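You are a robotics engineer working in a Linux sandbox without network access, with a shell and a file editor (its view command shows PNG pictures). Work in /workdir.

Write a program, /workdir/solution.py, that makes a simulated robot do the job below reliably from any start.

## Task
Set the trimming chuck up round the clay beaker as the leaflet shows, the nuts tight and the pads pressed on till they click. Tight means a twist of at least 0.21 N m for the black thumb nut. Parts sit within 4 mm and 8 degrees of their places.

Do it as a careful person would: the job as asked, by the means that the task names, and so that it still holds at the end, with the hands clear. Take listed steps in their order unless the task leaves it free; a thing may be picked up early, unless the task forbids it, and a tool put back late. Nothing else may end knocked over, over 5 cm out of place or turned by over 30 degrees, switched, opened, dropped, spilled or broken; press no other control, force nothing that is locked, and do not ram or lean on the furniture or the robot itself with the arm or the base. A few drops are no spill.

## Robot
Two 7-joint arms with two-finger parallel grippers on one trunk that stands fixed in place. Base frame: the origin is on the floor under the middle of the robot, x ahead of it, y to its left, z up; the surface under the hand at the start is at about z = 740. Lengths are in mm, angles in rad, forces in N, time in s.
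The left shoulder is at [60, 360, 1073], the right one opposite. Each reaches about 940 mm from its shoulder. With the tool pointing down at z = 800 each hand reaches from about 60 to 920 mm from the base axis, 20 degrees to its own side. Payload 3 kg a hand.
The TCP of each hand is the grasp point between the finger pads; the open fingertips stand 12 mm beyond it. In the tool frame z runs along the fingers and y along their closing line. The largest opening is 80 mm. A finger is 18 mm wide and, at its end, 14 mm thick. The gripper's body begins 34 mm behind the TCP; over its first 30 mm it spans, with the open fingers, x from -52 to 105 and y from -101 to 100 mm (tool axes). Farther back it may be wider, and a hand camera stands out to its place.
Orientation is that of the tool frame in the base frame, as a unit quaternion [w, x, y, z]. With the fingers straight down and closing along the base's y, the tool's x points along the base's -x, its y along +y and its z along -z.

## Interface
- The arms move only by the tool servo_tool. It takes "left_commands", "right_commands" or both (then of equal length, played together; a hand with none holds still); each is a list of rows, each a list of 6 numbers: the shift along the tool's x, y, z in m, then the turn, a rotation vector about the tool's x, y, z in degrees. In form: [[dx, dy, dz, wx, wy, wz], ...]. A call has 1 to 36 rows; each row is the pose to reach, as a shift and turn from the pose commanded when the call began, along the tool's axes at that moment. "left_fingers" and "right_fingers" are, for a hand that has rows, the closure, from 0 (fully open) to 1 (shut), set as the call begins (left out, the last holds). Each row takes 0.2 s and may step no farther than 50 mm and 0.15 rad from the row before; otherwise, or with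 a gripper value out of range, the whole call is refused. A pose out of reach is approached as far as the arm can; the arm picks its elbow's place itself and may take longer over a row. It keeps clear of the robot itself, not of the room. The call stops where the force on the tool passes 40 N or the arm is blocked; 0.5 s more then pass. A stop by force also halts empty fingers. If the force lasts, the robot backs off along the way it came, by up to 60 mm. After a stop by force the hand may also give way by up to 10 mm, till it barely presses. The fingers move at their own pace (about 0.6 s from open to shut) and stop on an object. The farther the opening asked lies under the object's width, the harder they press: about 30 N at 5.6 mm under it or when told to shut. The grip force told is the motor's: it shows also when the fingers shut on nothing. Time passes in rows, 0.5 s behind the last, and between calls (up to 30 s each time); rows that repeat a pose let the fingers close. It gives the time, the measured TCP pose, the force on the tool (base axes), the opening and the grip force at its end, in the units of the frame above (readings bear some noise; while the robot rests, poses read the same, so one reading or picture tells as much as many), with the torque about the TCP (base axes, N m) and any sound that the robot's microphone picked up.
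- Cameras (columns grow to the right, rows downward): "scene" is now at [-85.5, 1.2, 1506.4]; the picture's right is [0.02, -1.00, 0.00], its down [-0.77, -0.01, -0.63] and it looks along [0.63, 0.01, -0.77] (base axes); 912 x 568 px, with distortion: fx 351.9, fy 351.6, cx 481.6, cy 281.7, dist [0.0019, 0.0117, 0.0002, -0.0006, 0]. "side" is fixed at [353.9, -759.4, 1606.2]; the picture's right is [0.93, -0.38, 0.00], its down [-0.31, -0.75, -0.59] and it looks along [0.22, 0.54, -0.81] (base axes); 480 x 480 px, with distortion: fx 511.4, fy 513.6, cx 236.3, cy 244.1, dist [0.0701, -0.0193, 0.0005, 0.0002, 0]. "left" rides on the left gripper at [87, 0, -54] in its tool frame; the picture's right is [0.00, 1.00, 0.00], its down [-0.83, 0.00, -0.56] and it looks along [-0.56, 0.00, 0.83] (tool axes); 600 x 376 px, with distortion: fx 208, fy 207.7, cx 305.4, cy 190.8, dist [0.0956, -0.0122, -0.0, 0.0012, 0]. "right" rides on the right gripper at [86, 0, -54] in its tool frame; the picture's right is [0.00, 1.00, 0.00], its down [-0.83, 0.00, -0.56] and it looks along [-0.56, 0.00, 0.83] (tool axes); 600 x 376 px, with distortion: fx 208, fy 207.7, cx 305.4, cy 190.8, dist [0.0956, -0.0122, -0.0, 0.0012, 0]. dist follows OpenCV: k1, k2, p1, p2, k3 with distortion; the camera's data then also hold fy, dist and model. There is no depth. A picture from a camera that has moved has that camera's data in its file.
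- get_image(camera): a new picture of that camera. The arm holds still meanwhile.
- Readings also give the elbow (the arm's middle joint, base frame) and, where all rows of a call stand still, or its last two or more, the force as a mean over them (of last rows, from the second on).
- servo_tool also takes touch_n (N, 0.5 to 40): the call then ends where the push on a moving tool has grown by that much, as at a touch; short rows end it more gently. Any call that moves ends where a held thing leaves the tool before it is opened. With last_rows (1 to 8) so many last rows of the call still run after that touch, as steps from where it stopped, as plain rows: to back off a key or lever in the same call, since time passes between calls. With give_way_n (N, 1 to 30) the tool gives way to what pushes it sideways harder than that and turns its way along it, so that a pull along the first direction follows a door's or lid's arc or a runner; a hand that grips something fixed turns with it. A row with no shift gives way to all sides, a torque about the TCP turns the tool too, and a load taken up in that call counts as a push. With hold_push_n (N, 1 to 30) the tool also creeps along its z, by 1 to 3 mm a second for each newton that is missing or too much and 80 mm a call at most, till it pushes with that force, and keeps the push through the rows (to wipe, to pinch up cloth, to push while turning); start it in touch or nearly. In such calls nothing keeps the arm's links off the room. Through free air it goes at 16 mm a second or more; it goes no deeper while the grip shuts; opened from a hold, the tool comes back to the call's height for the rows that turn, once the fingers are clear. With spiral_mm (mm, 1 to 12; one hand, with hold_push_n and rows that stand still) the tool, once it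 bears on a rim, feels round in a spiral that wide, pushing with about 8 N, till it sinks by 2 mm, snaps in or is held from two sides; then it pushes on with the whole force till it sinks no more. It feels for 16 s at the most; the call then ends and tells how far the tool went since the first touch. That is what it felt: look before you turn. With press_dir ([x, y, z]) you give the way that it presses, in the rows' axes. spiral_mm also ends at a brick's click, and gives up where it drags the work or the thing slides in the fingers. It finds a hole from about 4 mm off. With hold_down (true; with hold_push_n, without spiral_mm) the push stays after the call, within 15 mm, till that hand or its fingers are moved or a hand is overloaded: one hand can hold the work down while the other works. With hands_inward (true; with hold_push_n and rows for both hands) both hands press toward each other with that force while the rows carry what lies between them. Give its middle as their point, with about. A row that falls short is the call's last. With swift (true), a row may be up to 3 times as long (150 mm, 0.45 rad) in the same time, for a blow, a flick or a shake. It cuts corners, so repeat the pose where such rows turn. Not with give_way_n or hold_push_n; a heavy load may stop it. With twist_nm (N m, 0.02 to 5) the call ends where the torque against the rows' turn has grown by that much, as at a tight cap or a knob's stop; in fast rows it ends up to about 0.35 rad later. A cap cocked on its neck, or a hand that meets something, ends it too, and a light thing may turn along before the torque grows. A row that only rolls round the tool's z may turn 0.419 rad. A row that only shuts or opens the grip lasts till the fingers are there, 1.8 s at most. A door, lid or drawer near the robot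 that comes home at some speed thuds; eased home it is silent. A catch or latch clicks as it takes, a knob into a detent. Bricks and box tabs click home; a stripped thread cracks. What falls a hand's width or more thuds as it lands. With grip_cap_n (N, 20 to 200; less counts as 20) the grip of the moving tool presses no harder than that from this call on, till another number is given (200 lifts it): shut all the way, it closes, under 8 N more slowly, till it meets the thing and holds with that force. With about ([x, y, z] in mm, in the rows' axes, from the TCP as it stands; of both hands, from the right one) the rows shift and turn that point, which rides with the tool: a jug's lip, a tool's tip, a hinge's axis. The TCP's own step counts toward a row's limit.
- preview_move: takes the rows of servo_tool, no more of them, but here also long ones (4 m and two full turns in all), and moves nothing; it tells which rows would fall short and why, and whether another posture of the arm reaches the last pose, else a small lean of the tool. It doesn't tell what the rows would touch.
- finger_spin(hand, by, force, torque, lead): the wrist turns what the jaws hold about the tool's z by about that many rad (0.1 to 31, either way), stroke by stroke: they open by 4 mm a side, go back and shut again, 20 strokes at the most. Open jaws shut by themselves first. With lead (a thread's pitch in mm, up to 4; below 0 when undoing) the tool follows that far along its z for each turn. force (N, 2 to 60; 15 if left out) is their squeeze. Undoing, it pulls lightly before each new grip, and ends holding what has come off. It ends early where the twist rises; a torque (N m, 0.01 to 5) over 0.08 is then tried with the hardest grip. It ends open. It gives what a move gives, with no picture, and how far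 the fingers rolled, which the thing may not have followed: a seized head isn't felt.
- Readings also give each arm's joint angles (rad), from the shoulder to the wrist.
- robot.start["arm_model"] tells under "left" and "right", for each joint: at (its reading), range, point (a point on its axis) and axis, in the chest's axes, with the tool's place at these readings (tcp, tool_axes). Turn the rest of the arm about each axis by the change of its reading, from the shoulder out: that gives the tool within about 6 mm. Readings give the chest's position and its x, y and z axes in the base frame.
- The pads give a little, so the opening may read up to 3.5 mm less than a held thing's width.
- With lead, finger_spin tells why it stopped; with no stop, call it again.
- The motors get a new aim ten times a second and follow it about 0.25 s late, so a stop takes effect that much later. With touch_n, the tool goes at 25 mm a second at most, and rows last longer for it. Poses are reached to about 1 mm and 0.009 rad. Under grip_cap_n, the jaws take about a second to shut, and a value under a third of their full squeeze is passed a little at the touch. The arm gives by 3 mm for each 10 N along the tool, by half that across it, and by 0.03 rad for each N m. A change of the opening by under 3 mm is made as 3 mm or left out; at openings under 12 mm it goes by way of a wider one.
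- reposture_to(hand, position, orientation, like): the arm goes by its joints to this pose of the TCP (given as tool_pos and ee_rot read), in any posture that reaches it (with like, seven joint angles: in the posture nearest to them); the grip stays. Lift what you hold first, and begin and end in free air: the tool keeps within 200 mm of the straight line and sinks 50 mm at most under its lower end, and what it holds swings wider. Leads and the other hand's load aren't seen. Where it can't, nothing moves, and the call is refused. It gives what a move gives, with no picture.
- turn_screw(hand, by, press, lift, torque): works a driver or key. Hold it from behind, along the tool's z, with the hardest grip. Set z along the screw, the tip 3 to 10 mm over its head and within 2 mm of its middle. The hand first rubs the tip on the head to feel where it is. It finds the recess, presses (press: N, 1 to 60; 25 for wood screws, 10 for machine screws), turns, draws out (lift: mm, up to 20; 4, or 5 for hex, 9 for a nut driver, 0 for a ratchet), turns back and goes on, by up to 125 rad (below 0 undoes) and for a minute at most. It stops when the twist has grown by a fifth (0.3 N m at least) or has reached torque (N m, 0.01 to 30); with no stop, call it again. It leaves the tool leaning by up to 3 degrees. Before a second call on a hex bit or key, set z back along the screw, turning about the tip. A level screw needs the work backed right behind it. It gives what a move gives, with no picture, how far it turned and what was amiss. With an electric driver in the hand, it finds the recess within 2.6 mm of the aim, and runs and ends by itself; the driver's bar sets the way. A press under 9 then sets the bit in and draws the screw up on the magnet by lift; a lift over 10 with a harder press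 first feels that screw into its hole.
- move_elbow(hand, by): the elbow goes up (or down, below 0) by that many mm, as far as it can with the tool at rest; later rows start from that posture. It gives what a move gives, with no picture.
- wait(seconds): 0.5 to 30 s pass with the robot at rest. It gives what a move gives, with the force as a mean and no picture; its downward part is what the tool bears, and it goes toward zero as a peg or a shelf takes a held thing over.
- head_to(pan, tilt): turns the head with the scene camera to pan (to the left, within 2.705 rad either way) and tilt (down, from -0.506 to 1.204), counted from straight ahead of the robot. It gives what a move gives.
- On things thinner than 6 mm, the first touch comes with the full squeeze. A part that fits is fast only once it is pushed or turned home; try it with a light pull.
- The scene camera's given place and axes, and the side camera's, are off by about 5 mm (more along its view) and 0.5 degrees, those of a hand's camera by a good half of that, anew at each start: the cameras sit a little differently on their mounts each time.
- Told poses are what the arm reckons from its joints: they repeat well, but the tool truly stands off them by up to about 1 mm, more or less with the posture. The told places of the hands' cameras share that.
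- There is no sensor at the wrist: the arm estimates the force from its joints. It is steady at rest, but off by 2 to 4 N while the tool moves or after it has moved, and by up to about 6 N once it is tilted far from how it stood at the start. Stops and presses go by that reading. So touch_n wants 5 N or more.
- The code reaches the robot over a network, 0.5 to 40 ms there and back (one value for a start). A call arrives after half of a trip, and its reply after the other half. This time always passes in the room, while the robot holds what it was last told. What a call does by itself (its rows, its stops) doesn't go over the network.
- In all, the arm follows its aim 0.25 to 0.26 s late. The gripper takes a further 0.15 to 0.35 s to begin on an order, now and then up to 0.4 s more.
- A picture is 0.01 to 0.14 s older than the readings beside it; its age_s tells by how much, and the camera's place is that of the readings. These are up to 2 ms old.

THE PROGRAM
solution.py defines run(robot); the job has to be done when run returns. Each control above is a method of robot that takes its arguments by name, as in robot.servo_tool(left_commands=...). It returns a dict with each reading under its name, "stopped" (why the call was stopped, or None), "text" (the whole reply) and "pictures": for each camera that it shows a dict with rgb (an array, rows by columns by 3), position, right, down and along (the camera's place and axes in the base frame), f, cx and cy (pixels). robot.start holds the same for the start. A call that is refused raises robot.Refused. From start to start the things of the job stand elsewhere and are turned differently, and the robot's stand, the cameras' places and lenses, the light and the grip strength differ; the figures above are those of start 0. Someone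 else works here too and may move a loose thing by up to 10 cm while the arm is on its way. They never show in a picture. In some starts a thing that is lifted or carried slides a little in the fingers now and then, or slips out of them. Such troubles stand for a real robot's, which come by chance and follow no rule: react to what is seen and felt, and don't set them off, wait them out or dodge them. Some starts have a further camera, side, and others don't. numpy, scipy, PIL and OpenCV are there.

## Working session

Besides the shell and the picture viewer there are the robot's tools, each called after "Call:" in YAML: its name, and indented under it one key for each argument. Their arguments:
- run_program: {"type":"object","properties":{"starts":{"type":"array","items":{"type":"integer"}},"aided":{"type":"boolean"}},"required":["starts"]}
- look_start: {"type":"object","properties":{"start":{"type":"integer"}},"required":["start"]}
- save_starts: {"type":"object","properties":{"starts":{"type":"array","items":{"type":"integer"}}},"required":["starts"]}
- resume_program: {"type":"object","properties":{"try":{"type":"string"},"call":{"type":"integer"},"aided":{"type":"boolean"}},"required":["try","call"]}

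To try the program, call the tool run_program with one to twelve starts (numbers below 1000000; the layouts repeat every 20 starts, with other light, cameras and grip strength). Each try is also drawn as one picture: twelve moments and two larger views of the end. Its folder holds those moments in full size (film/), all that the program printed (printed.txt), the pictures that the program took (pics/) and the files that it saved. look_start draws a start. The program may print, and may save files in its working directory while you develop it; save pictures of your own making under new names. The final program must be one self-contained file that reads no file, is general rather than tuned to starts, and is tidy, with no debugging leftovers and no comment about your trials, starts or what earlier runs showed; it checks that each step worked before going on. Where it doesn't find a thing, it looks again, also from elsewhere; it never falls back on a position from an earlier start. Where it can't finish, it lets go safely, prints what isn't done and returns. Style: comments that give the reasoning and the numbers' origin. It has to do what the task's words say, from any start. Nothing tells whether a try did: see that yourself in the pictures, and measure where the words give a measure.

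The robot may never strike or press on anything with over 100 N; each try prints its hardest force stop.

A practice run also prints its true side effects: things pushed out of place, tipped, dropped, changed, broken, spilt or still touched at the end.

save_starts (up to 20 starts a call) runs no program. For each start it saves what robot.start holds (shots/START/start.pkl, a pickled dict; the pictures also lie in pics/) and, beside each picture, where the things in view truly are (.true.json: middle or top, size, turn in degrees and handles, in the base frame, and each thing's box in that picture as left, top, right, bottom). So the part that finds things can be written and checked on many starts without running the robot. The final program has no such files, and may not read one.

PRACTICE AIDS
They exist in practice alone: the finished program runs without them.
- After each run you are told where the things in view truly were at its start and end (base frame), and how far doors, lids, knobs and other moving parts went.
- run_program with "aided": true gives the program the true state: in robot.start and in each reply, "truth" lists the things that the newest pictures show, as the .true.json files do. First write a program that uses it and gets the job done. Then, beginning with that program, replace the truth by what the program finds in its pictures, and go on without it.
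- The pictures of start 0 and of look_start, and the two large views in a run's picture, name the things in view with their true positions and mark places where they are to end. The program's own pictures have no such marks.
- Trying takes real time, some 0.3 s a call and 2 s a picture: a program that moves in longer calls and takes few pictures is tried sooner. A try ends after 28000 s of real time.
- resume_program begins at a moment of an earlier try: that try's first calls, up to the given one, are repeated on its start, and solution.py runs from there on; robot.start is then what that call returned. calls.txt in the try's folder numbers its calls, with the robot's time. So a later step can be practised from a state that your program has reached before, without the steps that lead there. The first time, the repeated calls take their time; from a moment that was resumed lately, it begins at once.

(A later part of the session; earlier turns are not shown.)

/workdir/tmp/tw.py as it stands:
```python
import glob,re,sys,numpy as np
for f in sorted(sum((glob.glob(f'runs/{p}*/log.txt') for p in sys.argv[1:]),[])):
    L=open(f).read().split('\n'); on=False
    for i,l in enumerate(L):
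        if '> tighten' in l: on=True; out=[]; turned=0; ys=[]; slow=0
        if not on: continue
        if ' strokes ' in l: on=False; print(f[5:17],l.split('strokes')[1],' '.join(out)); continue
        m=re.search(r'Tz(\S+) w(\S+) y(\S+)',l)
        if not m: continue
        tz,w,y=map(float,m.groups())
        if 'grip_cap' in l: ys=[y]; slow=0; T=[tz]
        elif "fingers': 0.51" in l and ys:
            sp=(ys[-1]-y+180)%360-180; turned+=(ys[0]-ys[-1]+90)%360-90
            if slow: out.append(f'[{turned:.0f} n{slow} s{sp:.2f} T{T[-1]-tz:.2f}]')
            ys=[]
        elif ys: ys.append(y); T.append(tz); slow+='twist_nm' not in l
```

Call:
run_program:
  starts: [94,95,96,97,98,99,188,193,181,183,186,192]

```text
start 94: the program ran to its end; ended at 1809 s after 1071 calls; force stops 0; side effects: none; picture: runs/034_start94/film.png
truly, at the start (base frame, mm): chuck plate middle [615.0, 25.0, 789.0], turned -90.0 degrees; chuck jaw middle [684.0, 213.0, 761.0], turned 150.0 degrees; nylon washer middle [630.0, -145.0, 766.0], turned -90.0 degrees; steel chuck post middle [705.0, -165.0, 787.0], turned -90.0 degrees; chuck jaw middle [549.0, 251.0, 761.0], turned -107.0 degrees; nylon washer middle [630.0, -195.0, 766.0], turned -90.0 degrees; steel chuck post middle [705.0, -220.0, 787.0], turned -90.0 degrees; chuck jaw middle [710.0, 357.0, 761.0], turned -23.0 degrees; nylon washer middle [630.0, -245.0, 766.0], turned -90.0 degrees; steel chuck post middle [705.0, -275.0, 787.0], turned -90.0 degrees; cork mat middle [485.0, 205.0, 758.0], turned -90.0 degrees; wooden centring cone middle [469.0, 344.0, 771.0], turned 134.0 degrees; upturned clay beaker middle [572.0, 446.0, 784.0], turned 173.0 degrees; brass trimming spinner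 middle [470.0, 110.0, 762.0], turned -90.0 degrees; black thumb nut middle [456.0, -104.0, 760.0], turned -174.0 degrees; rubber pad middle [513.0, -172.0, 765.0], turned -155.0 degrees
truly, at the end (base frame, mm): chuck plate middle [615.0, 26.0, 789.0], turned -91.0 degrees; chuck jaw middle [579.0, -36.0, 791.0], turned -121.0 degrees; nylon washer middle [568.0, -55.0, 802.0], turned -14.0 degrees; steel chuck post middle [595.0, 64.0, 817.0], turned -91.0 degrees; chuck jaw middle [581.0, 89.0, 791.0], turned 119.0 degrees; nylon washer middle [570.0, 108.0, 802.0], turned -150.0 degrees; steel chuck post middle [658.0, 26.0, 817.0], turned -92.0 degrees; chuck jaw middle [687.0, 25.0, 791.0], turned -1.0 degrees; nylon washer middle [710.0, 25.0, 802.0], turned -121.0 degrees; steel chuck post middle [594.0, -11.0, 817.0], turned -62.0 degrees; cork mat middle [616.0, 25.0, 788.0], turned -76.0 degrees; wooden centring cone middle [616.0, 26.0, 813.0], turned 142.0 degrees; upturned clay beaker middle [616.0, 24.0, 838.0], turned 154.0 degrees; brass trimming spinner middle [617.0, 25.0, 886.0], turned -95.0 degrees; black thumb nut middle [567.0, -55.0, 812.0], turned 163.0 degrees; rubber pad middle [658.0, 26.0, 849.0], turned -157.0 degrees
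The chuck is set up.
calls [1071, 143] cpu 127

start 95: the program ran to its end; ended at 1856 s after 1142 calls; force stops 1, the hardest at 60 N; side effects: none; picture: runs/034_start95/film.png
truly, at the start (base frame, mm): chuck plate middle [615.0, -75.0, 789.0], turned -90.0 degrees; chuck jaw middle [623.0, 105.0, 761.0], turned -34.0 degrees; nylon washer middle [630.0, -245.0, 766.0], turned -90.0 degrees; steel chuck post middle [705.0, -265.0, 787.0], turned -90.0 degrees; chuck jaw middle [642.0, 332.0, 755.0], turned -53.0 degrees; nylon washer middle [630.0, -295.0, 766.0], turned -90.0 degrees; steel chuck post middle [705.0, -320.0, 787.0], turned -90.0 degrees; chuck jaw middle [705.0, 184.0, 761.0], turned 1.0 degrees; nylon washer middle [630.0, -345.0, 766.0], turned -90.0 degrees; steel chuck post middle [705.0, -375.0, 787.0], turned -90.0 degrees; cork mat middle [485.0, 105.0, 758.0], turned -90.0 degrees; wooden centring cone middle [497.0, 176.0, 771.0], turned 104.0 degrees; upturned clay beaker middle [507.0, 326.0, 784.0], turned 96.0 degrees; brass trimming spinner middle [456.0, -35.0, 762.0], turned 38.0 degrees; black thumb nut middle [551.0, -282.0, 760.0], turned 67.0 degrees; rubber pad middle [502.0, -242.0, 765.0], turned 111.0 degrees
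truly, at the end (base frame, mm): chuck plate middle [615.0, -75.0, 789.0], turned -90.0 degrees; chuck jaw middle [579.0, -13.0, 791.0], turned 119.0 degrees; nylon washer middle [709.0, -76.0, 802.0], turned -90.0 degrees; steel chuck post middle [595.0, -112.0, 817.0], turned -90.0 degrees; chuck jaw middle [579.0, -137.0, 791.0], turned -121.0 degrees; nylon washer middle [568.0, 7.0, 802.0], turned 12.0 degrees; steel chuck post middle [658.0, -76.0, 817.0], turned -90.0 degrees; chuck jaw middle [687.0, -76.0, 791.0], turned 0.0 degrees; nylon washer middle [568.0, -156.0, 802.0], turned -60.0 degrees; steel chuck post middle [593.0, -38.0, 817.0], turned -86.0 degrees; cork mat middle [616.0, -75.0, 788.0], turned -88.0 degrees; wooden centring cone middle [615.0, -76.0, 813.0], turned 108.0 degrees; upturned clay beaker middle [615.0, -76.0, 838.0], turned 48.0 degrees; brass trimming spinner middle [615.0, -76.0, 886.0], turned 37.0 degrees; black thumb nut middle [568.0, -156.0, 812.0], turned 40.0 degrees; rubber pad middle [595.0, -112.0, 849.0], turned 115.0 degrees
Trying again: the cork mat is not where it was.
The chuck is set up.
calls [1142, 138] cpu 137

start 96: the program ran to its end; ended at 2076 s after 1157 calls; force stops 0; side effects: none; picture: runs/034_start96/film.png
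truly, at the start (base frame, mm): chuck plate middle [565.0, -75.0, 789.0], turned -90.0 degrees; chuck jaw middle [684.0, 107.0, 761.0], turned 174.0 degrees; nylon washer middle [580.0, -245.0, 766.0], turned -90.0 degrees; steel chuck post middle [655.0, -265.0, 787.0], turned -90.0 degrees; chuck jaw middle [649.0, 271.0, 761.0], turned 75.0 degrees; nylon washer middle [580.0, -295.0, 766.0], turned -90.0 degrees; steel chuck post middle [655.0, -320.0, 787.0], turned -90.0 degrees; chuck jaw middle [492.0, 343.0, 749.0], turned -44.0 degrees; nylon washer middle [580.0, -345.0, 766.0], turned -90.0 degrees; steel chuck post middle [655.0, -375.0, 787.0], turned -90.0 degrees; cork mat middle [382.0, 77.0, 757.0], turned 169.0 degrees; wooden centring cone middle [398.0, 293.0, 771.0], turned -93.0 degrees; upturned clay beaker middle [443.0, 166.0, 796.0], turned -127.0 degrees; brass trimming spinner middle [413.0, -82.0, 762.0], turned -32.0 degrees; black thumb nut middle [518.0, -249.0, 760.0], turned 106.0 degrees; rubber pad middle [453.0, -242.0, 765.0], turned -152.0 degrees
truly, at the end (base frame, mm): chuck plate middle [567.0, -75.0, 789.0], turned -91.0 degrees; chuck jaw middle [531.0, -136.0, 791.0], turned -121.0 degrees; nylon washer middle [661.0, -76.0, 802.0], turned -92.0 degrees; steel chuck post middle [546.0, -111.0, 817.0], turned -89.0 degrees; chuck jaw middle [638.0, -75.0, 791.0], turned 0.0 degrees; nylon washer middle [521.0, 7.0, 802.0], turned -92.0 degrees; steel chuck post middle [609.0, -75.0, 817.0], turned -92.0 degrees; chuck jaw middle [532.0, -13.0, 791.0], turned 119.0 degrees; nylon washer middle [519.0, -156.0, 802.0], turned -46.0 degrees; steel chuck post middle [547.0, -38.0, 817.0], turned -107.0 degrees; cork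 mat middle [567.0, -74.0, 788.0], turned 125.0 degrees; wooden centring cone middle [567.0, -74.0, 813.0], turned -94.0 degrees; upturned clay beaker middle [568.0, -75.0, 838.0], turned -130.0 degrees; brass trimming spinner middle [568.0, -74.0, 886.0], turned -33.0 degrees; black thumb nut middle [521.0, 7.0, 812.0], turned 93.0 degrees; rubber pad middle [609.0, -75.0, 849.0], turned -156.0 degrees
Trying again: the jaw does not go home.
The chuck is set up.
calls [1157, 151] cpu 169

start 97: the program ran to its end; ended at 2016 s after 1216 calls; force stops 0; side effects: none; picture: runs/034_start97/film.png
truly, at the start (base frame, mm): chuck plate middle [715.0, -25.0, 789.0], turned -90.0 degrees; chuck jaw middle [530.0, 164.0, 760.0], turned -50.0 degrees; nylon washer middle [730.0, -195.0, 766.0], turned -90.0 degrees; steel chuck post middle [805.0, -215.0, 787.0], turned -90.0 degrees; chuck jaw middle [762.0, 225.0, 761.0], turned -180.0 degrees; nylon washer middle [730.0, -245.0, 766.0], turned -90.0 degrees; steel chuck post middle [805.0, -270.0, 787.0], turned -90.0 degrees; chuck jaw middle [741.0, 365.0, 756.0], turned -155.0 degrees; nylon washer middle [730.0, -295.0, 766.0], turned -90.0 degrees; steel chuck post middle [805.0, -325.0, 787.0], turned -90.0 degrees; cork mat middle [530.0, -64.0, 756.0], turned -121.0 degrees; wooden centring cone middle [646.0, 386.0, 759.0], turned 170.0 degrees; upturned clay beaker middle [669.0, 258.0, 796.0], turned -2.0 degrees; brass trimming spinner middle [570.0, 60.0, 762.0], turned -90.0 degrees; black thumb nut middle [626.0, -187.0, 760.0], turned -156.0 degrees; rubber pad middle [580.0, -195.0, 765.0], turned 90.0 degrees
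truly, at the end (base frame, mm): chuck plate middle [715.0, -25.0, 789.0], turned -91.0 degrees; chuck jaw middle [787.0, -26.0, 791.0], turned -1.0 degrees; nylon washer middle [667.0, -105.0, 802.0], turned -91.0 degrees; steel chuck post middle [758.0, -25.0, 817.0], turned -89.0 degrees; chuck jaw middle [679.0, -86.0, 791.0], turned -121.0 degrees; nylon washer middle [809.0, -26.0, 802.0], turned -62.0 degrees; steel chuck post middle [694.0, 13.0, 817.0], turned -74.0 degrees; chuck jaw middle [680.0, 38.0, 791.0], turned 120.0 degrees; nylon washer middle [668.0, 57.0, 802.0], turned -150.0 degrees; steel chuck post middle [694.0, -61.0, 817.0], turned -16.0 degrees; cork mat middle [715.0, -24.0, 788.0], turned -42.0 degrees; wooden centring cone middle [715.0, -26.0, 813.0], turned 168.0 degrees; upturned clay beaker middle [715.0, -26.0, 838.0], turned 0.0 degrees; brass trimming spinner middle [716.0, -26.0, 886.0], turned -91.0 degrees; black thumb nut middle [667.0, -106.0, 812.0], turned -176.0 degrees; rubber pad middle [694.0, 13.0, 849.0], turned 89.0 degrees
The chuck is set up.
calls [1216, 138] cpu 190

start 98: the program ran to its end; ended at 1976 s after 1201 calls; force stops 0; side effects: none; picture: runs/034_start98/film.png
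truly, at the start (base frame, mm): chuck plate middle [565.0, 75.0, 789.0], turned -90.0 degrees; chuck jaw middle [613.0, 255.0, 761.0], turned -180.0 degrees; nylon washer middle [580.0, -95.0, 766.0], turned -90.0 degrees; steel chuck post middle [655.0, -115.0, 787.0], turned -90.0 degrees; chuck jaw middle [505.0, 477.0, 756.0], turned -81.0 degrees; nylon washer middle [580.0, -145.0, 766.0], turned -90.0 degrees; steel chuck post middle [655.0, -170.0, 787.0], turned -90.0 degrees; chuck jaw middle [665.0, 397.0, 761.0], turned -112.0 degrees; nylon washer middle [580.0, -195.0, 766.0], turned -90.0 degrees; steel chuck post middle [655.0, -225.0, 787.0], turned -90.0 degrees; cork mat middle [399.0, 48.0, 758.0], turned -86.0 degrees; wooden centring cone middle [409.0, 463.0, 766.0], turned 164.0 degrees; upturned clay beaker middle [522.0, 365.0, 796.0], turned 162.0 degrees; brass trimming spinner middle [409.0, 191.0, 762.0], turned 48.0 degrees; black thumb nut middle [505.0, -95.0, 760.0], turned 90.0 degrees; rubber pad middle [411.0, -21.0, 765.0], turned 168.0 degrees
truly, at the end (base frame, mm): chuck plate middle [566.0, 75.0, 789.0], turned -90.0 degrees; chuck jaw middle [531.0, 137.0, 791.0], turned 120.0 degrees; nylon washer middle [659.0, 74.0, 802.0], turned -90.0 degrees; steel chuck post middle [545.0, 112.0, 817.0], turned -121.0 degrees; chuck jaw middle [530.0, 13.0, 791.0], turned -121.0 degrees; nylon washer middle [518.0, -6.0, 802.0], turned -92.0 degrees; steel chuck post middle [545.0, 38.0, 817.0], turned -92.0 degrees; chuck jaw middle [637.0, 74.0, 791.0], turned 0.0 degrees; nylon washer middle [519.0, 157.0, 802.0], turned -91.0 degrees; steel chuck post middle [608.0, 74.0, 817.0], turned -90.0 degrees; cork mat middle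 [566.0, 75.0, 788.0], turned -75.0 degrees; wooden centring cone middle [567.0, 75.0, 813.0], turned 167.0 degrees; upturned clay beaker middle [566.0, 76.0, 838.0], turned -170.0 degrees; brass trimming spinner middle [567.0, 76.0, 886.0], turned 48.0 degrees; black thumb nut middle [660.0, 74.0, 812.0], turned 64.0 degrees; rubber pad middle [545.0, 38.0, 849.0], turned 164.0 degrees
The chuck is set up.
calls [1201, 133] cpu 146

start 99: the program ran to its end; ended at 1890 s after 1064 calls; force stops 1, the hardest at 40 N; side effects: none; picture: runs/034_start99/film.png
truly, at the start (base frame, mm): chuck plate middle [665.0, 75.0, 789.0], turned -90.0 degrees; chuck jaw middle [757.0, 244.0, 761.0], turned -154.0 degrees; nylon washer middle [680.0, -95.0, 766.0], turned -90.0 degrees; steel chuck post middle [755.0, -115.0, 787.0], turned -90.0 degrees; chuck jaw middle [536.0, 325.0, 761.0], turned 14.0 degrees; nylon washer middle [680.0, -145.0, 766.0], turned -90.0 degrees; steel chuck post middle [755.0, -170.0, 787.0], turned -90.0 degrees; chuck jaw middle [743.0, 449.0, 760.0], turned 135.0 degrees; nylon washer middle [680.0, -195.0, 766.0], turned -90.0 degrees; steel chuck post middle [755.0, -225.0, 787.0], turned -90.0 degrees; cork mat middle [545.0, 248.0, 758.0], turned -173.0 degrees; wooden centring cone middle [594.0, 481.0, 759.0], turned 157.0 degrees; upturned clay beaker middle [682.0, 344.0, 796.0], turned -161.0 degrees; brass trimming spinner middle [512.0, 15.0, 762.0], turned 165.0 degrees; black thumb nut middle [591.0, -80.0, 760.0], turned -77.0 degrees; rubber pad middle [544.0, -99.0, 765.0], turned -94.0 degrees
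truly, at the end (base frame, mm): chuck plate middle [666.0, 75.0, 789.0], turned -91.0 degrees; chuck jaw middle [629.0, 15.0, 791.0], turned -121.0 degrees; nylon washer middle [760.0, 74.0, 802.0], turned -91.0 degrees; steel chuck post middle [709.0, 74.0, 817.0], turned -90.0 degrees; chuck jaw middle [738.0, 73.0, 791.0], turned -1.0 degrees; nylon washer middle [620.0, 157.0, 802.0], turned -151.0 degrees; steel chuck post middle [646.0, 113.0, 817.0], turned -91.0 degrees; chuck jaw middle [631.0, 138.0, 791.0], turned 120.0 degrees; nylon washer middle [618.0, -6.0, 802.0], turned -15.0 degrees; steel chuck post middle [645.0, 39.0, 817.0], turned -124.0 degrees; cork mat middle [667.0, 75.0, 788.0], turned -171.0 degrees; wooden centring cone middle [666.0, 74.0, 813.0], turned 154.0 degrees; upturned clay beaker middle [666.0, 76.0, 838.0], turned -175.0 degrees; brass trimming spinner middle [667.0, 76.0, 886.0], turned 165.0 degrees; black thumb nut middle [760.0, 74.0, 812.0], turned -108.0 degrees; rubber pad middle [709.0, 74.0, 849.0], turned -94.0 degrees
The chuck is set up.
calls [1064, 133] cpu 191

start 188: the program ran to its end; ended at 1876 s after 1089 calls; force stops 0; side effects: none; picture: runs/034_start188/film.png
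truly, at the start (base frame, mm): chuck plate middle [615.0, 75.0, 789.0], turned -90.0 degrees; chuck jaw middle [741.0, 439.0, 761.0], turned -153.0 degrees; nylon washer middle [630.0, -95.0, 766.0], turned -90.0 degrees; steel chuck post middle [705.0, -115.0, 787.0], turned -90.0 degrees; chuck jaw middle [442.0, 360.0, 761.0], turned -18.0 degrees; nylon washer middle [630.0, -145.0, 766.0], turned -90.0 degrees; steel chuck post middle [705.0, -170.0, 787.0], turned -90.0 degrees; chuck jaw middle [640.0, 445.0, 761.0], turned -64.0 degrees; nylon washer middle [630.0, -195.0, 766.0], turned -90.0 degrees; steel chuck post middle [705.0, -225.0, 787.0], turned -90.0 degrees; cork mat middle [713.0, 256.0, 758.0], turned -163.0 degrees; wooden centring cone middle [557.0, 305.0, 771.0], turned 79.0 degrees; upturned clay beaker middle [473.0, 520.0, 769.0], turned -1.0 degrees; brass trimming spinner middle [470.0, 160.0, 762.0], turned -90.0 degrees; black thumb nut middle [534.0, -116.0, 760.0], turned 58.0 degrees; rubber pad middle [481.0, -124.0, 765.0], turned -107.0 degrees
truly, at the end (base frame, mm): chuck plate middle [615.0, 76.0, 789.0], turned -90.0 degrees; chuck jaw middle [580.0, 14.0, 791.0], turned -121.0 degrees; nylon washer middle [709.0, 75.0, 802.0], turned -90.0 degrees; steel chuck post middle [658.0, 76.0, 817.0], turned -89.0 degrees; chuck jaw middle [580.0, 137.0, 791.0], turned 120.0 degrees; nylon washer middle [569.0, 157.0, 802.0], turned -92.0 degrees; steel chuck post middle [594.0, 112.0, 817.0], turned -94.0 degrees; chuck jaw middle [687.0, 76.0, 791.0], turned -1.0 degrees; nylon washer middle [568.0, -6.0, 802.0], turned -59.0 degrees; steel chuck post middle [595.0, 39.0, 817.0], turned -72.0 degrees; cork mat middle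 [616.0, 75.0, 788.0], turned -164.0 degrees; wooden centring cone middle [615.0, 75.0, 813.0], turned 79.0 degrees; upturned clay beaker middle [616.0, 76.0, 838.0], turned -165.0 degrees; brass trimming spinner middle [616.0, 76.0, 886.0], turned -91.0 degrees; black thumb nut middle [709.0, 75.0, 812.0], turned 35.0 degrees; rubber pad middle [595.0, 39.0, 849.0], turned -106.0 degrees
The chuck is set up.
calls [1089, 134] cpu 154

start 193: the program ran to its end; ended at 1925 s after 1140 calls; force stops 0; side effects: none; picture: runs/034_start193/film.png
truly, at the start (base frame, mm): chuck plate middle [615.0, -75.0, 789.0], turned -90.0 degrees; chuck jaw middle [760.0, 113.0, 760.0], turned 109.0 degrees; nylon washer middle [630.0, -245.0, 766.0], turned -90.0 degrees; steel chuck post middle [705.0, -265.0, 787.0], turned -90.0 degrees; chuck jaw middle [662.0, 175.0, 761.0], turned -180.0 degrees; nylon washer middle [630.0, -295.0, 766.0], turned -90.0 degrees; steel chuck post middle [705.0, -320.0, 787.0], turned -90.0 degrees; chuck jaw middle [655.0, 274.0, 761.0], turned -42.0 degrees; nylon washer middle [630.0, -345.0, 766.0], turned -90.0 degrees; steel chuck post middle [705.0, -375.0, 787.0], turned -90.0 degrees; cork mat middle [428.0, -172.0, 756.0], turned 180.0 degrees; wooden centring cone middle [455.0, 213.0, 771.0], turned -95.0 degrees; upturned clay beaker middle [524.0, 380.0, 768.0], turned 178.0 degrees; brass trimming spinner middle [462.0, 35.0, 762.0], turned 156.0 degrees; black thumb nut middle [555.0, -245.0, 760.0], turned 90.0 degrees; rubber pad middle [512.0, -242.0, 765.0], turned 118.0 degrees
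truly, at the end (base frame, mm): chuck plate middle [616.0, -75.0, 789.0], turned -91.0 degrees; chuck jaw middle [582.0, -11.0, 791.0], turned 119.0 degrees; nylon washer middle [567.0, -156.0, 802.0], turned -31.0 degrees; steel chuck post middle [596.0, -37.0, 817.0], turned -92.0 degrees; chuck jaw middle [580.0, -136.0, 791.0], turned -121.0 degrees; nylon washer middle [571.0, 8.0, 802.0], turned -93.0 degrees; steel chuck post middle [595.0, -111.0, 817.0], turned -89.0 degrees; chuck jaw middle [688.0, -77.0, 791.0], turned -1.0 degrees; nylon washer middle [709.0, -77.0, 802.0], turned -92.0 degrees; steel chuck post middle [659.0, -76.0, 817.0], turned -92.0 degrees; cork mat middle [615.0, -75.0, 788.0], turned -149.0 degrees; wooden centring cone middle [615.0, -75.0, 813.0], turned -88.0 degrees; upturned clay beaker middle [615.0, -75.0, 838.0], turned 89.0 degrees; brass trimming spinner middle [615.0, -76.0, 886.0], turned 161.0 degrees; black thumb nut middle [567.0, -155.0, 812.0], turned 70.0 degrees; rubber pad middle [595.0, -111.0, 849.0], turned 117.0 degrees
Trying again: the thumb nut slipped out of the fingers.
Trying again: the spinner slipped out of the fingers.
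The chuck is set up.
calls [1140, 157] cpu 148

start 181: the program ran to its end; ended at 2029 s after 1156 calls; force stops 0; side effects: none; picture: runs/034_start181/film.png
truly, at the start (base frame, mm): chuck plate middle [715.0, 25.0, 789.0], turned -90.0 degrees; chuck jaw middle [808.0, 222.0, 761.0], turned 66.0 degrees; nylon washer middle [730.0, -145.0, 766.0], turned -90.0 degrees; steel chuck post middle [805.0, -165.0, 787.0], turned -90.0 degrees; chuck jaw middle [676.0, 271.0, 761.0], turned 44.0 degrees; nylon washer middle [730.0, -195.0, 766.0], turned -90.0 degrees; steel chuck post middle [805.0, -220.0, 787.0], turned -90.0 degrees; chuck jaw middle [730.0, 403.0, 759.0], turned 32.0 degrees; nylon washer middle [730.0, -245.0, 766.0], turned -90.0 degrees; steel chuck post middle [805.0, -275.0, 787.0], turned -90.0 degrees; cork mat middle [585.0, 205.0, 758.0], turned -90.0 degrees; wooden centring cone middle [543.0, 307.0, 771.0], turned -45.0 degrees; upturned clay beaker middle [633.0, 386.0, 796.0], turned -32.0 degrees; brass trimming spinner middle [567.0, 91.0, 762.0], turned 8.0 degrees; black thumb nut middle [655.0, -145.0, 760.0], turned 90.0 degrees; rubber pad middle [569.0, -91.0, 765.0], turned -167.0 degrees
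truly, at the end (base frame, mm): chuck plate middle [716.0, 25.0, 789.0], turned -91.0 degrees; chuck jaw middle [679.0, -37.0, 791.0], turned -121.0 degrees; nylon washer middle [667.0, -55.0, 802.0], turned -91.0 degrees; steel chuck post middle [696.0, 63.0, 817.0], turned -92.0 degrees; chuck jaw middle [788.0, 24.0, 791.0], turned -1.0 degrees; nylon washer middle [810.0, 23.0, 802.0], turned -47.0 degrees; steel chuck post middle [759.0, 24.0, 817.0], turned -90.0 degrees; chuck jaw middle [682.0, 88.0, 791.0], turned 118.0 degrees; nylon washer middle [671.0, 108.0, 802.0], turned -94.0 degrees; steel chuck post middle [694.0, -12.0, 817.0], turned -58.0 degrees; cork mat middle [717.0, 24.0, 788.0], turned -89.0 degrees; wooden centring cone middle [717.0, 25.0, 813.0], turned -48.0 degrees; upturned clay beaker middle [717.0, 25.0, 838.0], turned -33.0 degrees; brass trimming spinner middle [717.0, 26.0, 886.0], turned 6.0 degrees; black thumb nut middle [810.0, 23.0, 812.0], turned 96.0 degrees; rubber pad middle [759.0, 24.0, 849.0], turned -166.0 degrees
The chuck is set up.
calls [1156, 144] cpu 250

start 183: the program ran to its end; ended at 2252 s after 1371 calls; force stops 1, the hardest at 40 N; side effects: none; picture: runs/034_start183/film.png
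truly, at the start (base frame, mm): chuck plate middle [665.0, 25.0, 789.0], turned -90.0 degrees; chuck jaw middle [791.0, 237.0, 761.0], turned 84.0 degrees; nylon washer middle [680.0, -145.0, 766.0], turned -90.0 degrees; steel chuck post middle [755.0, -165.0, 787.0], turned -90.0 degrees; chuck jaw middle [737.0, 274.0, 761.0], turned 97.0 degrees; nylon washer middle [680.0, -195.0, 766.0], turned -90.0 degrees; steel chuck post middle [755.0, -220.0, 787.0], turned -90.0 degrees; chuck jaw middle [665.0, 428.0, 749.0], turned -2.0 degrees; nylon washer middle [680.0, -245.0, 766.0], turned -90.0 degrees; steel chuck post middle [755.0, -275.0, 787.0], turned -90.0 degrees; cork mat middle [474.0, 215.0, 755.0], turned 0.0 degrees; wooden centring cone middle [516.0, 302.0, 771.0], turned 123.0 degrees; upturned clay beaker middle [504.0, 380.0, 796.0], turned 177.0 degrees; brass trimming spinner middle [520.0, 110.0, 762.0], turned -90.0 degrees; black thumb nut middle [515.0, 53.0, 760.0], turned 3.0 degrees; rubber pad middle [506.0, -103.0, 765.0], turned 14.0 degrees
truly, at the end (base frame, mm): chuck plate middle [666.0, 26.0, 789.0], turned -91.0 degrees; chuck jaw middle [632.0, 88.0, 791.0], turned 119.0 degrees; nylon washer middle [618.0, -55.0, 802.0], turned -31.0 degrees; steel chuck post middle [709.0, 25.0, 817.0], turned -89.0 degrees; chuck jaw middle [738.0, 24.0, 791.0], turned -1.0 degrees; nylon washer middle [760.0, 24.0, 802.0], turned -62.0 degrees; steel chuck post middle [644.0, -11.0, 817.0], turned -89.0 degrees; chuck jaw middle [630.0, -36.0, 791.0], turned -121.0 degrees; nylon washer middle [620.0, 108.0, 802.0], turned 13.0 degrees; steel chuck post middle [646.0, 62.0, 817.0], turned -90.0 degrees; cork mat middle [667.0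, 26.0, 788.0], turned -2.0 degrees; wooden centring cone middle [666.0, 26.0, 813.0], turned 129.0 degrees; upturned clay beaker middle [666.0, 25.0, 838.0], turned 166.0 degrees; brass trimming spinner middle [666.0, 25.0, 886.0], turned -92.0 degrees; black thumb nut middle [760.0, 24.0, 812.0], turned -17.0 degrees; rubber pad middle [646.0, 62.0, 849.0], turned 13.0 degrees
Trying again: the pad slipped out of the fingers.
The chuck is set up.
calls [1371, 157] cpu 194

start 186: the program ran to its end; ended at 2000 s after 1207 calls; force stops 0; side effects: none; picture: runs/034_start186/film.png
truly, at the start (base frame, mm): chuck plate middle [715.0, -25.0, 789.0], turned -90.0 degrees; chuck jaw middle [802.0, 147.0, 761.0], turned -159.0 degrees; nylon washer middle [730.0, -195.0, 766.0], turned -90.0 degrees; steel chuck post middle [805.0, -215.0, 787.0], turned -90.0 degrees; chuck jaw middle [711.0, 260.0, 761.0], turned -170.0 degrees; nylon washer middle [730.0, -245.0, 766.0], turned -90.0 degrees; steel chuck post middle [805.0, -270.0, 787.0], turned -90.0 degrees; chuck jaw middle [781.0, 313.0, 761.0], turned 171.0 degrees; nylon washer middle [730.0, -295.0, 766.0], turned -90.0 degrees; steel chuck post middle [805.0, -325.0, 787.0], turned -90.0 degrees; cork mat middle [610.0, 186.0, 758.0], turned 101.0 degrees; wooden centring cone middle [563.0, 336.0, 771.0], turned -97.0 degrees; upturned clay beaker middle [658.0, 382.0, 784.0], turned -107.0 degrees; brass trimming spinner middle [570.0, 60.0, 762.0], turned -90.0 degrees; black thumb nut middle [557.0, -125.0, 760.0], turned 56.0 degrees; rubber pad middle [564.0, -29.0, 765.0], turned 180.0 degrees
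truly, at the end (base frame, mm): chuck plate middle [714.0, -26.0, 789.0], turned -90.0 degrees; chuck jaw middle [679.0, 37.0, 791.0], turned 120.0 degrees; nylon washer middle [668.0, 55.0, 802.0], turned -89.0 degrees; steel chuck post middle [694.0, 12.0, 817.0], turned -88.0 degrees; chuck jaw middle [785.0, -26.0, 791.0], turned 0.0 degrees; nylon washer middle [809.0, -26.0, 802.0], turned -60.0 degrees; steel chuck post middle [756.0, -26.0, 817.0], turned -90.0 degrees; chuck jaw middle [678.0, -88.0, 791.0], turned -120.0 degrees; nylon washer middle [667.0, -107.0, 802.0], turned -60.0 degrees; steel chuck post middle [693.0, -63.0, 817.0], turned -75.0 degrees; cork mat middle [715.0, -26.0, 788.0], turned 87.0 degrees; wooden centring cone middle [714.0, -26.0, 813.0], turned -38.0 degrees; upturned clay beaker middle [715.0, -26.0, 838.0], turned -106.0 degrees; brass trimming spinner middle [716.0, -26.0, 886.0], turned -90.0 degrees; black thumb nut middle [667.0, -107.0, 812.0], turned 29.0 degrees; rubber pad middle [756.0, -26.0, 849.0], turned 180.0 degrees
The chuck is set up.
calls [1207, 139] cpu 202

start 192: the program ran to its end; ended at 2026 s after 1236 calls; force stops 0; side effects: none; picture: runs/034_start192/film.png
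truly, at the start (base frame, mm): chuck plate middle [515.0, -25.0, 789.0], turned -90.0 degrees; chuck jaw middle [524.0, 138.0, 761.0], turned 179.0 degrees; nylon washer middle [530.0, -195.0, 766.0], turned -90.0 degrees; steel chuck post middle [605.0, -215.0, 787.0], turned -90.0 degrees; chuck jaw middle [436.0, 383.0, 755.0], turned -106.0 degrees; nylon washer middle [530.0, -245.0, 766.0], turned -90.0 degrees; steel chuck post middle [605.0, -270.0, 787.0], turned -90.0 degrees; chuck jaw middle [580.0, 266.0, 761.0], turned 157.0 degrees; nylon washer middle [530.0, -295.0, 766.0], turned -90.0 degrees; steel chuck post middle [605.0, -325.0, 787.0], turned -90.0 degrees; cork mat middle [350.0, 99.0, 758.0], turned -84.0 degrees; wooden centring cone middle [533.0, 365.0, 765.0], turned -77.0 degrees; upturned clay beaker middle [466.0, 256.0, 796.0], turned -137.0 degrees; brass trimming spinner middle [356.0, 22.0, 762.0], turned -23.0 degrees; black thumb nut middle [473.0, -197.0, 760.0], turned -176.0 degrees; rubber pad middle [366.0, -151.0, 765.0], turned 64.0 degrees
truly, at the end (base frame, mm): chuck plate middle [516.0, -24.0, 789.0], turned -91.0 degrees; chuck jaw middle [481.0, 39.0, 791.0], turned 119.0 degrees; nylon washer middle [467.0, -105.0, 802.0], turned -31.0 degrees; steel chuck post middle [494.0, -60.0, 817.0], turned -14.0 degrees; chuck jaw middle [586.0, -25.0, 791.0], turned -1.0 degrees; nylon washer middle [470.0, 59.0, 802.0], turned -91.0 degrees; steel chuck post middle [496.0, 14.0, 817.0], turned -88.0 degrees; chuck jaw middle [479.0, -84.0, 791.0], turned -121.0 degrees; nylon washer middle [609.0, -26.0, 802.0], turned -91.0 degrees; steel chuck post middle [558.0, -24.0, 817.0], turned -76.0 degrees; cork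 mat middle [516.0, -23.0, 788.0], turned -131.0 degrees; wooden centring cone middle [516.0, -24.0, 813.0], turned -81.0 degrees; upturned clay beaker middle [516.0, -26.0, 838.0], turned -136.0 degrees; brass trimming spinner middle [517.0, -25.0, 886.0], turned -27.0 degrees; black thumb nut middle [470.0, 58.0, 812.0], turned 168.0 degrees; rubber pad middle [496.0, 14.0, 849.0], turned 64.0 degrees
The chuck is set up.
calls [1236, 133] cpu 164
```

```bash
cd /workdir; ./py tmp/tw.py 034 | cut -c1-170; for s in 95 99 183; do echo == $s; grep -n "stopped" runs/034_start$s/log.txt | grep -v "torque grew" | cut -c1-260; done; grep -n "go home" runs/034_start96/log.txt | cut -c1-120; cat lg
```

```text
034_start181  ------------------------S nut z 804.2 [2163 n11 s1.04 T0.70] [2201 n13 s1.16 T0.74]
034_start181  -------------S nut z 803.8 [2246 n17 s1.06 T0.61] [2259 n5 s1.13 T0.52]
034_start181  -------------S nut z 804.0 [2246 n21 s0.98 T0.41] [2272 n9 s0.58 T0.55]
034_start183  -S---S-------S nut z 802.8 [315 n20 s0.00 T0.01] [916 n21 s0.00 T-0.12] [2213 n15 s0.95 T0.39] [2269 n19 s0.52 T0.41]
034_start183  ----SS---S--SSS nut z 802.7 [853 n20 s0.00 T0.12] [1015 n20 s0.00 T0.01] [1647 n21 s-0.11 T0.03] [2086 n20 s0.00 T0.01] [2173 n21 s0.51 T0.40] [2230 n12 s0.
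034_start183  -------------S nut z 803.6 [2215 n14 s1.08 T0.43] [2269 n18 s0.57 T0.38]
034_start186  --------------------S nut z 803.9 [2210 n9 s1.04 T0.79] [2239 n10 s1.06 T0.47]
034_start186  -------------S nut z 804.3 [2240 n15 s1.15 T0.67] [2254 n5 s0.98 T0.51]
034_start186  -SS--S---S---S-S nut z 803.6 [233 n20 s0.00 T0.00] [342 n21 s0.26 T0.02] [851 n20 s0.00 T0.22] [1444 n21 s0.41 T0.03] [2032 n21 s0.00 T0.17] [2249 n5 s1.04 
034_start188  -------------S nut z 804.4 [2230 n12 s0.94 T0.41] [2277 n16 s1.09 T0.56]
034_start188  --S----------S nut z 803.9 [458 n20 s0.00 T0.12] [2250 n12 s1.02 T0.43] [2295 n15 s0.67 T0.43]
034_start188  ----------S--S nut z 804.7 [1782 n20 s0.00 T-0.02] [2213 n7 s1.03 T0.60] [2242 n10 s1.16 T0.48]
034_start192  S------S-S-S--S nut z 804.2 [143 n20 s0.00 T-0.02] [203 n20 s0.00 T0.04] [1356 n21 s0.00 T0.02] [1600 n20 s0.00 T0.00] [1835 n20 s0.00 T0.03] [2240 n18 s1.0
034_start192  -------------S nut z 804.0 [2222 n10 s0.47 T0.32] [2255 n11 s0.47 T0.24]
034_start192  ------S-S----S nut z 804.4 [1145 n21 s0.00 T-0.01] [1448 n20 s0.00 T0.02] [2220 n13 s0.99 T0.37] [2276 n19 s0.97 T0.67]
034_start193  -------------S nut z 804.3 [2273 n20 s0.97 T0.50] [2299 n9 s0.51 T0.29]
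034_start193  -------------S nut z 804.4 [2228 n5 s0.51 T0.36] [2242 n5 s0.46 T0.38]
034_start193  -------------S nut z 802.8 [2245 n21 s0.51 T0.30] [2278 n11 s0.47 T0.14]
034_start94/  -------------S nut z 803.5 [2238 n13 s0.98 T0.68] [2282 n15 s0.98 T0.39]
034_start94/  -----S-------S nut z 803.7 [957 n21 s0.00 T0.00] [2225 n6 s0.98 T0.42] [2248 n8 s1.02 T0.32]
034_start94/  -------------S nut z 803.9 [2205 n8 s0.81 T0.37] [2240 n12 s1.06 T0.60]
034_start95/  ---S---------SS nut z 804.1 [641 n20 s0.00 T0.05] [2180 n21 s0.00 T0.09] [2196 n5 s1.49 T0.51] [2216 n7 s0.97 T0.69]
034_start95/  -------------S nut z 804.1 [2211 n11 s1.09 T0.36] [2252 n14 s0.99 T0.63]
034_start95/  --S---S-------S nut z 803.8 [450 n20 s0.00 T-0.05] [1013 n21 s0.00 T0.01] [2201 n8 s1.06 T0.80] [2233 n11 s1.08 T0.79]
034_start96/  -------------S nut z 804.4 [2232 n13 s0.73 T0.45] [2283 n17 s0.49 T0.26]
034_start96/  -------------S nut z 804.6 [2219 n9 s1.02 T0.31] [2251 n11 s0.51 T0.33]
034_start96/  -------------S nut z 803.8 [2243 n21 s0.98 T0.68] [2270 n9 s0.62 T0.41]
034_start97/  --S--------------------S nut z 804.4 [304 n21 s0.00 T-0.06] [2172 n15 s-0.11 T0.53] [2222 n17 s0.46 T0.57]
034_start97/  -------------S nut z 804.1 [2229 n9 s0.51 T0.41] [2267 n13 s0.73 T0.28]
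034_start97/  ---S--------S-S nut z 803.3 [568 n20 s0.00 T0.01] [1932 n21 s0.41 T0.02] [2262 n16 s1.19 T0.65] [2315 n18 s0.98 T0.59]
034_start98/  --S-----------S nut z 803.9 [431 n21 s0.00 T0.16] [2260 n21 s1.13 T0.39] [2287 n9 s0.47 T0.40]
034_start98/  S-S-----------S nut z 804.0 [141 n20 s-0.16 T0.03] [394 n21 s0.00 T-0.02] [2256 n20 s1.15 T0.72] [2279 n8 s0.72 T0.24]
034_start98/  ---S----S-----S nut z 804.6 [588 n20 s0.00 T0.01] [1317 n20 s0.00 T0.00] [2216 n11 s0.56 T0.45] [2260 n15 s0.73 T0.40]
034_start99/  -------------S nut z 803.9 [2221 n16 s1.08 T0.76] [2235 n5 s1.03 T0.34]
034_start99/  -------------S nut z 804.2 [2221 n13 s1.17 T0.60] [2265 n15 s0.95 T0.51]
034_start99/  -------------SS nut z 803.9 [2167 n20 s0.57 T-0.15] [2245 n16 s1.14 T0.78] [2260 n5 s0.00 T0.49]
== 95
447: 333   . servo r 35 t537 [577.5 -12.8 802.6] F [-1.   0.1  1.1] Tz0.08 w27.0 y-240.70 {'hold_push_n': 8, 'spiral_mm': 3} ['the right tool went since the first touch: [-1.7, 0.3, -17.9]', 'stopped in row 24 (right hand): it sank and bears again, or is held 
1303:1030    . servo r 1 t1688 [ 502.2 -241.6  770.3] F [-1.7  0.1 -1.5] Tz0.06 w19.0 y-164.93 {'grip_cap_n': 200, 'right_fingers': 1.0} ['stopped in row 1 (right hand): the force on the tool passed its limit at 60 N (the readings are from after the stop); the
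== 99
458: 340   . servo l 21 t581 [759.1  76.  813.1] F [ 1.1  0.5 -1.4] Tz-0.06 w22.9 y0.22 {'hold_push_n': 7} ['stopped in row 10 (left hand): the force on the tool passed its limit at 40 N (the readings are from after the stop); the commanded pose is now the me'
== 183
431: 328   . servo l 35 t550 [629.5  86.7 800.5] F [ 0.3 -1.  -0.8] Tz0.08 w27.3 y-59.74 {'hold_push_n': 8, 'spiral_mm': 3} ['the left tool went since the first touch: [-0.1, -1.4, -19.4]', 'stopped in row 14 (left hand): it sank and bears again, or is held fr
1392:1135    . servo r 1 t1881 [ 701.7 -359.4  757.6] F [ 0.2 -0.3  1. ] Tz0.05 w19.5 y89.84 {'grip_cap_n': 200, 'right_fingers': 1.0} ['stopped in row 1 (right hand): the force on the tool passed its limit at 40 N (the readings are from after the stop); the c
1397:1139    . servo r 10 t1887 [707.3 -30.9 893.7] F [-0.4 -1.8 -0.3] Tz-0.03 w0.0 y85.70  ['stopped in row 9 (right hand): the held thing left the tool; the commanded pose is now the measured one']
498: 376   !! Mishap('the jaw does not go home')
499: 376  !! Mishap('the jaw does not go home')
#!/bin/sh
# lg RUN FROM TO [all]
awk -v a=$2 -v b=$3 '{n=substr($0,1,4)+0} n>=a && n<=b' runs/$1/log.txt | cut -c1-${W:-190} | if [ -n "$4" ]; then grep -v "\. pic"; else grep -v " \. servo\| \. move_\|\. pic\| chuck \| hold "; fi
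```

```bash
cd /workdir && W=170 sh lg 034_start96 322 378 all | grep -v chuck | cut -c1-170 | head -48; W=150 sh lg 034_start96 376 430 | head -20; echo; W=150 sh lg 034_start95 1018 1034 all
```

```text
 322   . move_ l 0 t562 [527.6 -11.9 906.1] F [-3.  -0.9 -5.3] Tz-0.13 w27.3 y-240.28 {'hand': 'left', 'by': 200} 
 323   . servo l 4 t564 [529.4 -12.5 863.2] F [-2.5  0.  -2.7] Tz0.02 w27.3 y-240.27 {'touch_n': 15} 
 324   . servo l 1 t565 [529.4 -12.5 863.3] F [-2.4  0.  -2.7] Tz0.03 w27.3 y-240.25  
 326   . servo l 2 t566 [529.4 -13.4 873. ] F [-1.3  2.2 -4.9] Tz-0.13 w27.3 y-240.25  
 327   . servo l 1 t567 [529.4 -13.4 872.7] F [-1.3  2.2 -4.9] Tz-0.14 w27.3 y-240.25  
 328   hold [ 2.3 -0.1  3.1 -0.2  5.9  0.1] a0.06 
 329   . servo l 4 t568 [529.8 -12.6 854.3] F [-3.4  1.  -3.6] Tz-0.03 w27.3 y-239.77 {'touch_n': 12} 
 330   . servo l 1 t569 [529.8 -12.7 854.6] F [-3.5  1.2 -4. ] Tz-0.03 w27.3 y-239.77  
 331   hold [-0.2  0.   0.1 -0.1 -0.1  0.1] a0.75 
 332   . servo l 2 t570 [530.  -13.3 854.4] F [-2.7  1.2 -4.6] Tz-0.02 w27.3 y-239.22  
 333   . servo l 30 t577 [530.2 -12.9 821. ] F [-4.9  3.   5.7] Tz0.09 w27.3 y-239.08 {'hold_push_n': 7} 
 334   . servo l 14 t580 [530.1 -13.  821. ] F [-2.9  2.7  5.3] Tz0.02 w27.3 y-239.55 {'hold_push_n': 7} 
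 335   . servo l 35 t586 [529.7 -13.3 821.2] F [-2.8  0.  -3.3] Tz-0.12 w27.3 y-237.46 {'hold_push_n': 8, 'spiral_mm': 3} ['the left tool went since the first touch: [-0.
 336   . servo l 7 t588 [529.4 -13.5 858.9] F [-1.6  0.1 -5.2] Tz-0.26 w27.3 y-237.46  
 337   . servo l 1 t588 [529.3 -13.5 858.5] F [-1.6  0.1 -5.2] Tz-0.23 w27.3 y-237.51  
 338   hold [-0.3 -0.1  0.2 -0.1 -0.5 -0. ] a0.75 
 339   . servo l 1 t590 [529.7 -13.6 854.7] F [-1.8 -0.1 -2.6] Tz-0.01 w27.3 y-239.11 {'touch_n': 12} 
 340   . servo l 1 t590 [529.9 -13.5 855. ] F [-1.9  0.  -2.6] Tz0.00 w27.3 y-239.16  
 341   hold [-0.1  0.  -0.  -0.  -0.1  0. ] a0.75 
 342   . servo l 2 t592 [530.  -13.4 853.9] F [-2.4 -0.4 -2.8] Tz-0.01 w27.3 y-239.54  
 343   . servo l 30 t598 [530.  -13.2 821.1] F [-6.1  2.6  6.2] Tz0.07 w27.3 y-239.57 {'hold_push_n': 7} 
 344   . servo l 14 t602 [530.2 -13.1 821.1] F [-6.5  2.5  6.1] Tz0.03 w27.3 y-239.45 {'hold_push_n': 7} 
 345   . servo l 35 t608 [531.  -12.7 821. ] F [-4.2  1.5 -2.5] Tz-0.04 w27.3 y-238.04 {'hold_push_n': 8, 'spiral_mm': 3} ['the left tool went since the first touch: [0.9
 346   . servo l 7 t610 [531.  -12.6 858.5] F [-1.5 -0.1 -4.5] Tz-0.19 w27.3 y-238.04  
 347   . servo l 1 t610 [531.  -12.5 858.2] F [-1.4 -0.1 -4.6] Tz-0.21 w27.3 y-238.04  
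 348   hold [ 0.1  0.   0.3  0.2 -0.1 -0.1] a0.77 
 349   . servo l 1 t612 [530.1 -14.2 854.4] F [-2.5 -1.3 -3.5] Tz-0.09 w27.3 y-239.45 {'touch_n': 12} 
 350   . servo l 1 t612 [530.3 -14.1 854.7] F [-2.7 -1.3 -3.7] Tz-0.10 w27.3 y-239.28  
 351   hold [ 0. -0. -0. -0. -0.  0.] a0.87 
 352   . servo l 2 t614 [530.2 -14.1 854.8] F [-2.8 -0.3 -4.1] Tz-0.09 w27.3 y-239.35  
 353   . servo l 30 t620 [530.5 -13.3 820.9] F [-3.6  3.2  7. ] Tz-0.03 w27.3 y-239.26 {'hold_push_n': 7} 
 354   . servo l 14 t624 [530.3 -13.4 820.9] F [-2.7  1.6  5.2] Tz-0.01 w27.3 y-239.72 {'hold_push_n': 7} 
 355   . servo l 35 t629 [529.9 -13.9 821. ] F [-2.2  0.3 -2.7] Tz-0.09 w27.3 y-237.69 {'hold_push_n': 8, 'spiral_mm': 3} ['the left tool went since the first touch: [-0.
 356   . servo l 7 t631 [529.8 -13.3 858.9] F [-2.4  0.2 -3.9] Tz-0.31 w27.3 y-237.63  
 357   . servo l 1 t632 [529.8 -13.4 858.8] F [-2.4  0.2 -3.9] Tz-0.33 w27.3 y-237.66  
 358   hold [-0.2 -0.  -0.1  0.   0.1 -0. ] a0.73 
 359   . servo l 1 t633 [529.8 -14.1 855. ] F [-3.   0.6 -4. ] Tz-0.04 w27.3 y-239.26 {'touch_n': 12} 
 360   . servo l 1 t634 [529.9 -14.1 855.2] F [-3.   0.7 -4. ] Tz-0.06 w27.3 y-239.17  
 361   hold [-0.1  0.  -0.   0.  -0.1 -0. ] a0.74 
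 362   . servo l 2 t635 [530.6 -14.5 854. ] F [-3.8 -0.3 -3.9] Tz-0.15 w27.3 y-239.65  
 363   . servo l 30 t642 [530.7 -12.8 820.5] F [-6.4  3.4  5.4] Tz0.05 w27.3 y-239.64 {'hold_push_n': 7} 
 364   . servo l 14 t645 [530.8 -12.9 820.5] F [-6.7  5.2  5.9] Tz0.06 w27.3 y-239.58 {'hold_push_n': 7} 
 365   . servo l 35 t652 [530.6 -13.1 820.4] F [-2.3  0.  -4.9] Tz-0.03 w27.3 y-236.08 {'hold_push_n': 8, 'spiral_mm': 3} ['the left tool went since the first touch: [-0.
 366   . servo l 7 t654 [530.8 -13.5 858.9] F [-2.4  2.7 -4.7] Tz-0.16 w27.3 y-236.08  
 367   . servo l 1 t654 [530.8 -13.5 858.7] F [-2.5  2.8 -4.7] Tz-0.17 w27.3 y-236.08  
 368   hold [ 0.  -0.1 -0.2 -0.   0.1 -0. ] a0.71 
 369   . servo l 1 t656 [530.8 -14.3 855.1] F [-4.2  2.  -4.8] Tz-0.11 w27.3 y-239.63 {'touch_n': 12} 
 370   . servo l 1 t656 [530.8 -14.3 855. ] F [-4.1  1.9 -4.8] Tz-0.11 w27.3 y-239.54  
 376   !! Mishap('the jaw does not go home')
 376  !! Mishap('the jaw does not go home')
 377 > lay_down left jaw at [528.6 -12.6 862.3] cost 1.9 lean 35 b 35 open 27.3 to [540.2 125.5 752. ]
 377  > put left jaw@[540.2 125.5 752. ]
 389   = True
 389  > inspect jaw[540.2 125.5 760.8] t0
 399   = 0.82 jaw[543.  124.8 760.8] t0
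 399 > take_stock
 399  = True
 399 > move_toward jaw@[530.4 -13.4 782.3]
 399  > take right jaw at [543.  124.8 760.8] cost 1.6 lean 5 b 5 open 40.00000000000002 to [530.4 -13.4 782.3]
 407   last look 0.90 jaw[542.9 124.6 760.7] t0
 412  > put right jaw@[530.4 -13.4 782.3] 
 425   = True
 425  > confirm right jaw@[530.1 -12.9 782. ] True
 427   = jaw[530.8 -13.4 791. ] t0 0.83@782 0.43@786 0.38@789 0.24@793
 427  = jaw[530.8 -13.4 791. ] t0
 427 > move_toward washer@[660.1 -74.5 800.4]
 427  > take right washer at [ 580.  -244.5  765.7] cost 1.4 lean 0 b 0 open 36.0 to [660.1 -74.5 800.4]

1018   . servo r 2 t1664 [658.5 -76.5 877. ] F [-1.2 -0.2 -0.6] Tz0.03 w0.0 y-30.27  
1019   . servo r 15 t1667 [660.2 -75.3 874. ] F [-2.2 -0.8 12.8] Tz0.04 w0.0 y-30.27 {'hold_push_n': 14} ['heard: snap']
1020   . servo r 5 t1669 [659.2 -76.5 890.9] F [-1.  -0.8 -2.4] Tz0.09 w0.0 y-30.16  
1021   . servo r 2 t1670 [659.  -76.4 899.1] F [-1.9 -0.8 -3.2] Tz0.02 w0.0 y-30.16  
1021   = True
1021  > press_pad pad[658.3 -76.2 849.7] t1
1021   = True
1021 > fit_pad post[ 593.4 -112.5  816.4] t0 post@[ 593.9 -112.9  781.4]
1021  > move_toward pad@[ 593.6 -112.4  836.4]
1021   > take right pad at [ 502.  -242.3  765.1] cost 1.4 lean 5 b 5 open 35.0 to [ 593.6 -112.4  836.4]
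1022    . servo r 18 t1676 [ 561.3 -179.1  883. ] F [ 0.   0.5 -2.1] Tz0.22 w35.0 y-250.11 {'right_fingers': 0.56} 
1023    . servo r 11 t1679 [ 501.3 -242.2  871.3] F [-0.2 -0.1 -1.5] Tz0.05 w35.0 y-165.17 {'right_fingers': 0.56} 
1024    . servo r 6 t1682 [ 501.4 -242.1  802. ] F [-1.6 -0.3 -0.6] Tz0.00 w35.0 y-164.93 {'touch_n': 15} 
1025    . servo r 2 t1683 [ 501.5 -242.3  802. ] F [-1.5 -0.4 -0.6] Tz0.00 w35.0 y-164.93  
1026    last look 0.79 pad[ 502.1 -241.8  765.1] t0
1027    . servo r 2 t1684 [ 501.6 -242.6  796.8] F [-1.2 -0.1 -1.5] Tz0.01 w35.0 y-164.91  
1028    . servo r 6 t1686 [ 502.9 -241.6  768. ] F [-1.5  0.2 -0.7] Tz0.13 w35.0 y-164.93 {'touch_n': 9} 
1029    . servo r 2 t1687 [ 501.8 -241.7  769. ] F [-0.7 -0.4 -1.4] Tz0.11 w35.0 y-164.93  
1030    . servo r 1 t1688 [ 502.2 -241.6  770.3] F [-1.7  0.1 -1.5] Tz0.06 w19.0 y-164.93 {'grip_cap_n': 200, 'right_fingers': 1.0} ['stopped in row 1
1031    . servo r 1 t1688 [ 502.1 -241.7  770.4] F [-2.1  0.2 -0.7] Tz0.07 w18.6 y-164.93 {'grip_cap_n': 200, 'right_fingers': 1.0} 
1032    . servo r 5 t1690 [ 502.2 -242.1  796.3] F [-2.4  0.  -2.7] Tz0.10 w18.6 y-164.93  
1032   > put right pad@[ 593.6 -112.4  836.4] 
1033    . servo r 5 t1692 [ 502.4 -242.6  895.4] F [-1.2 -0.5 -2.6] Tz-0.01 w18.6 y-165.04  
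1034    . servo r 4 t1693 [ 593.4 -111.3  896.8] F [-1.6 -0.8 -0.9] Tz0.00 w18.6 y-165.99  
```

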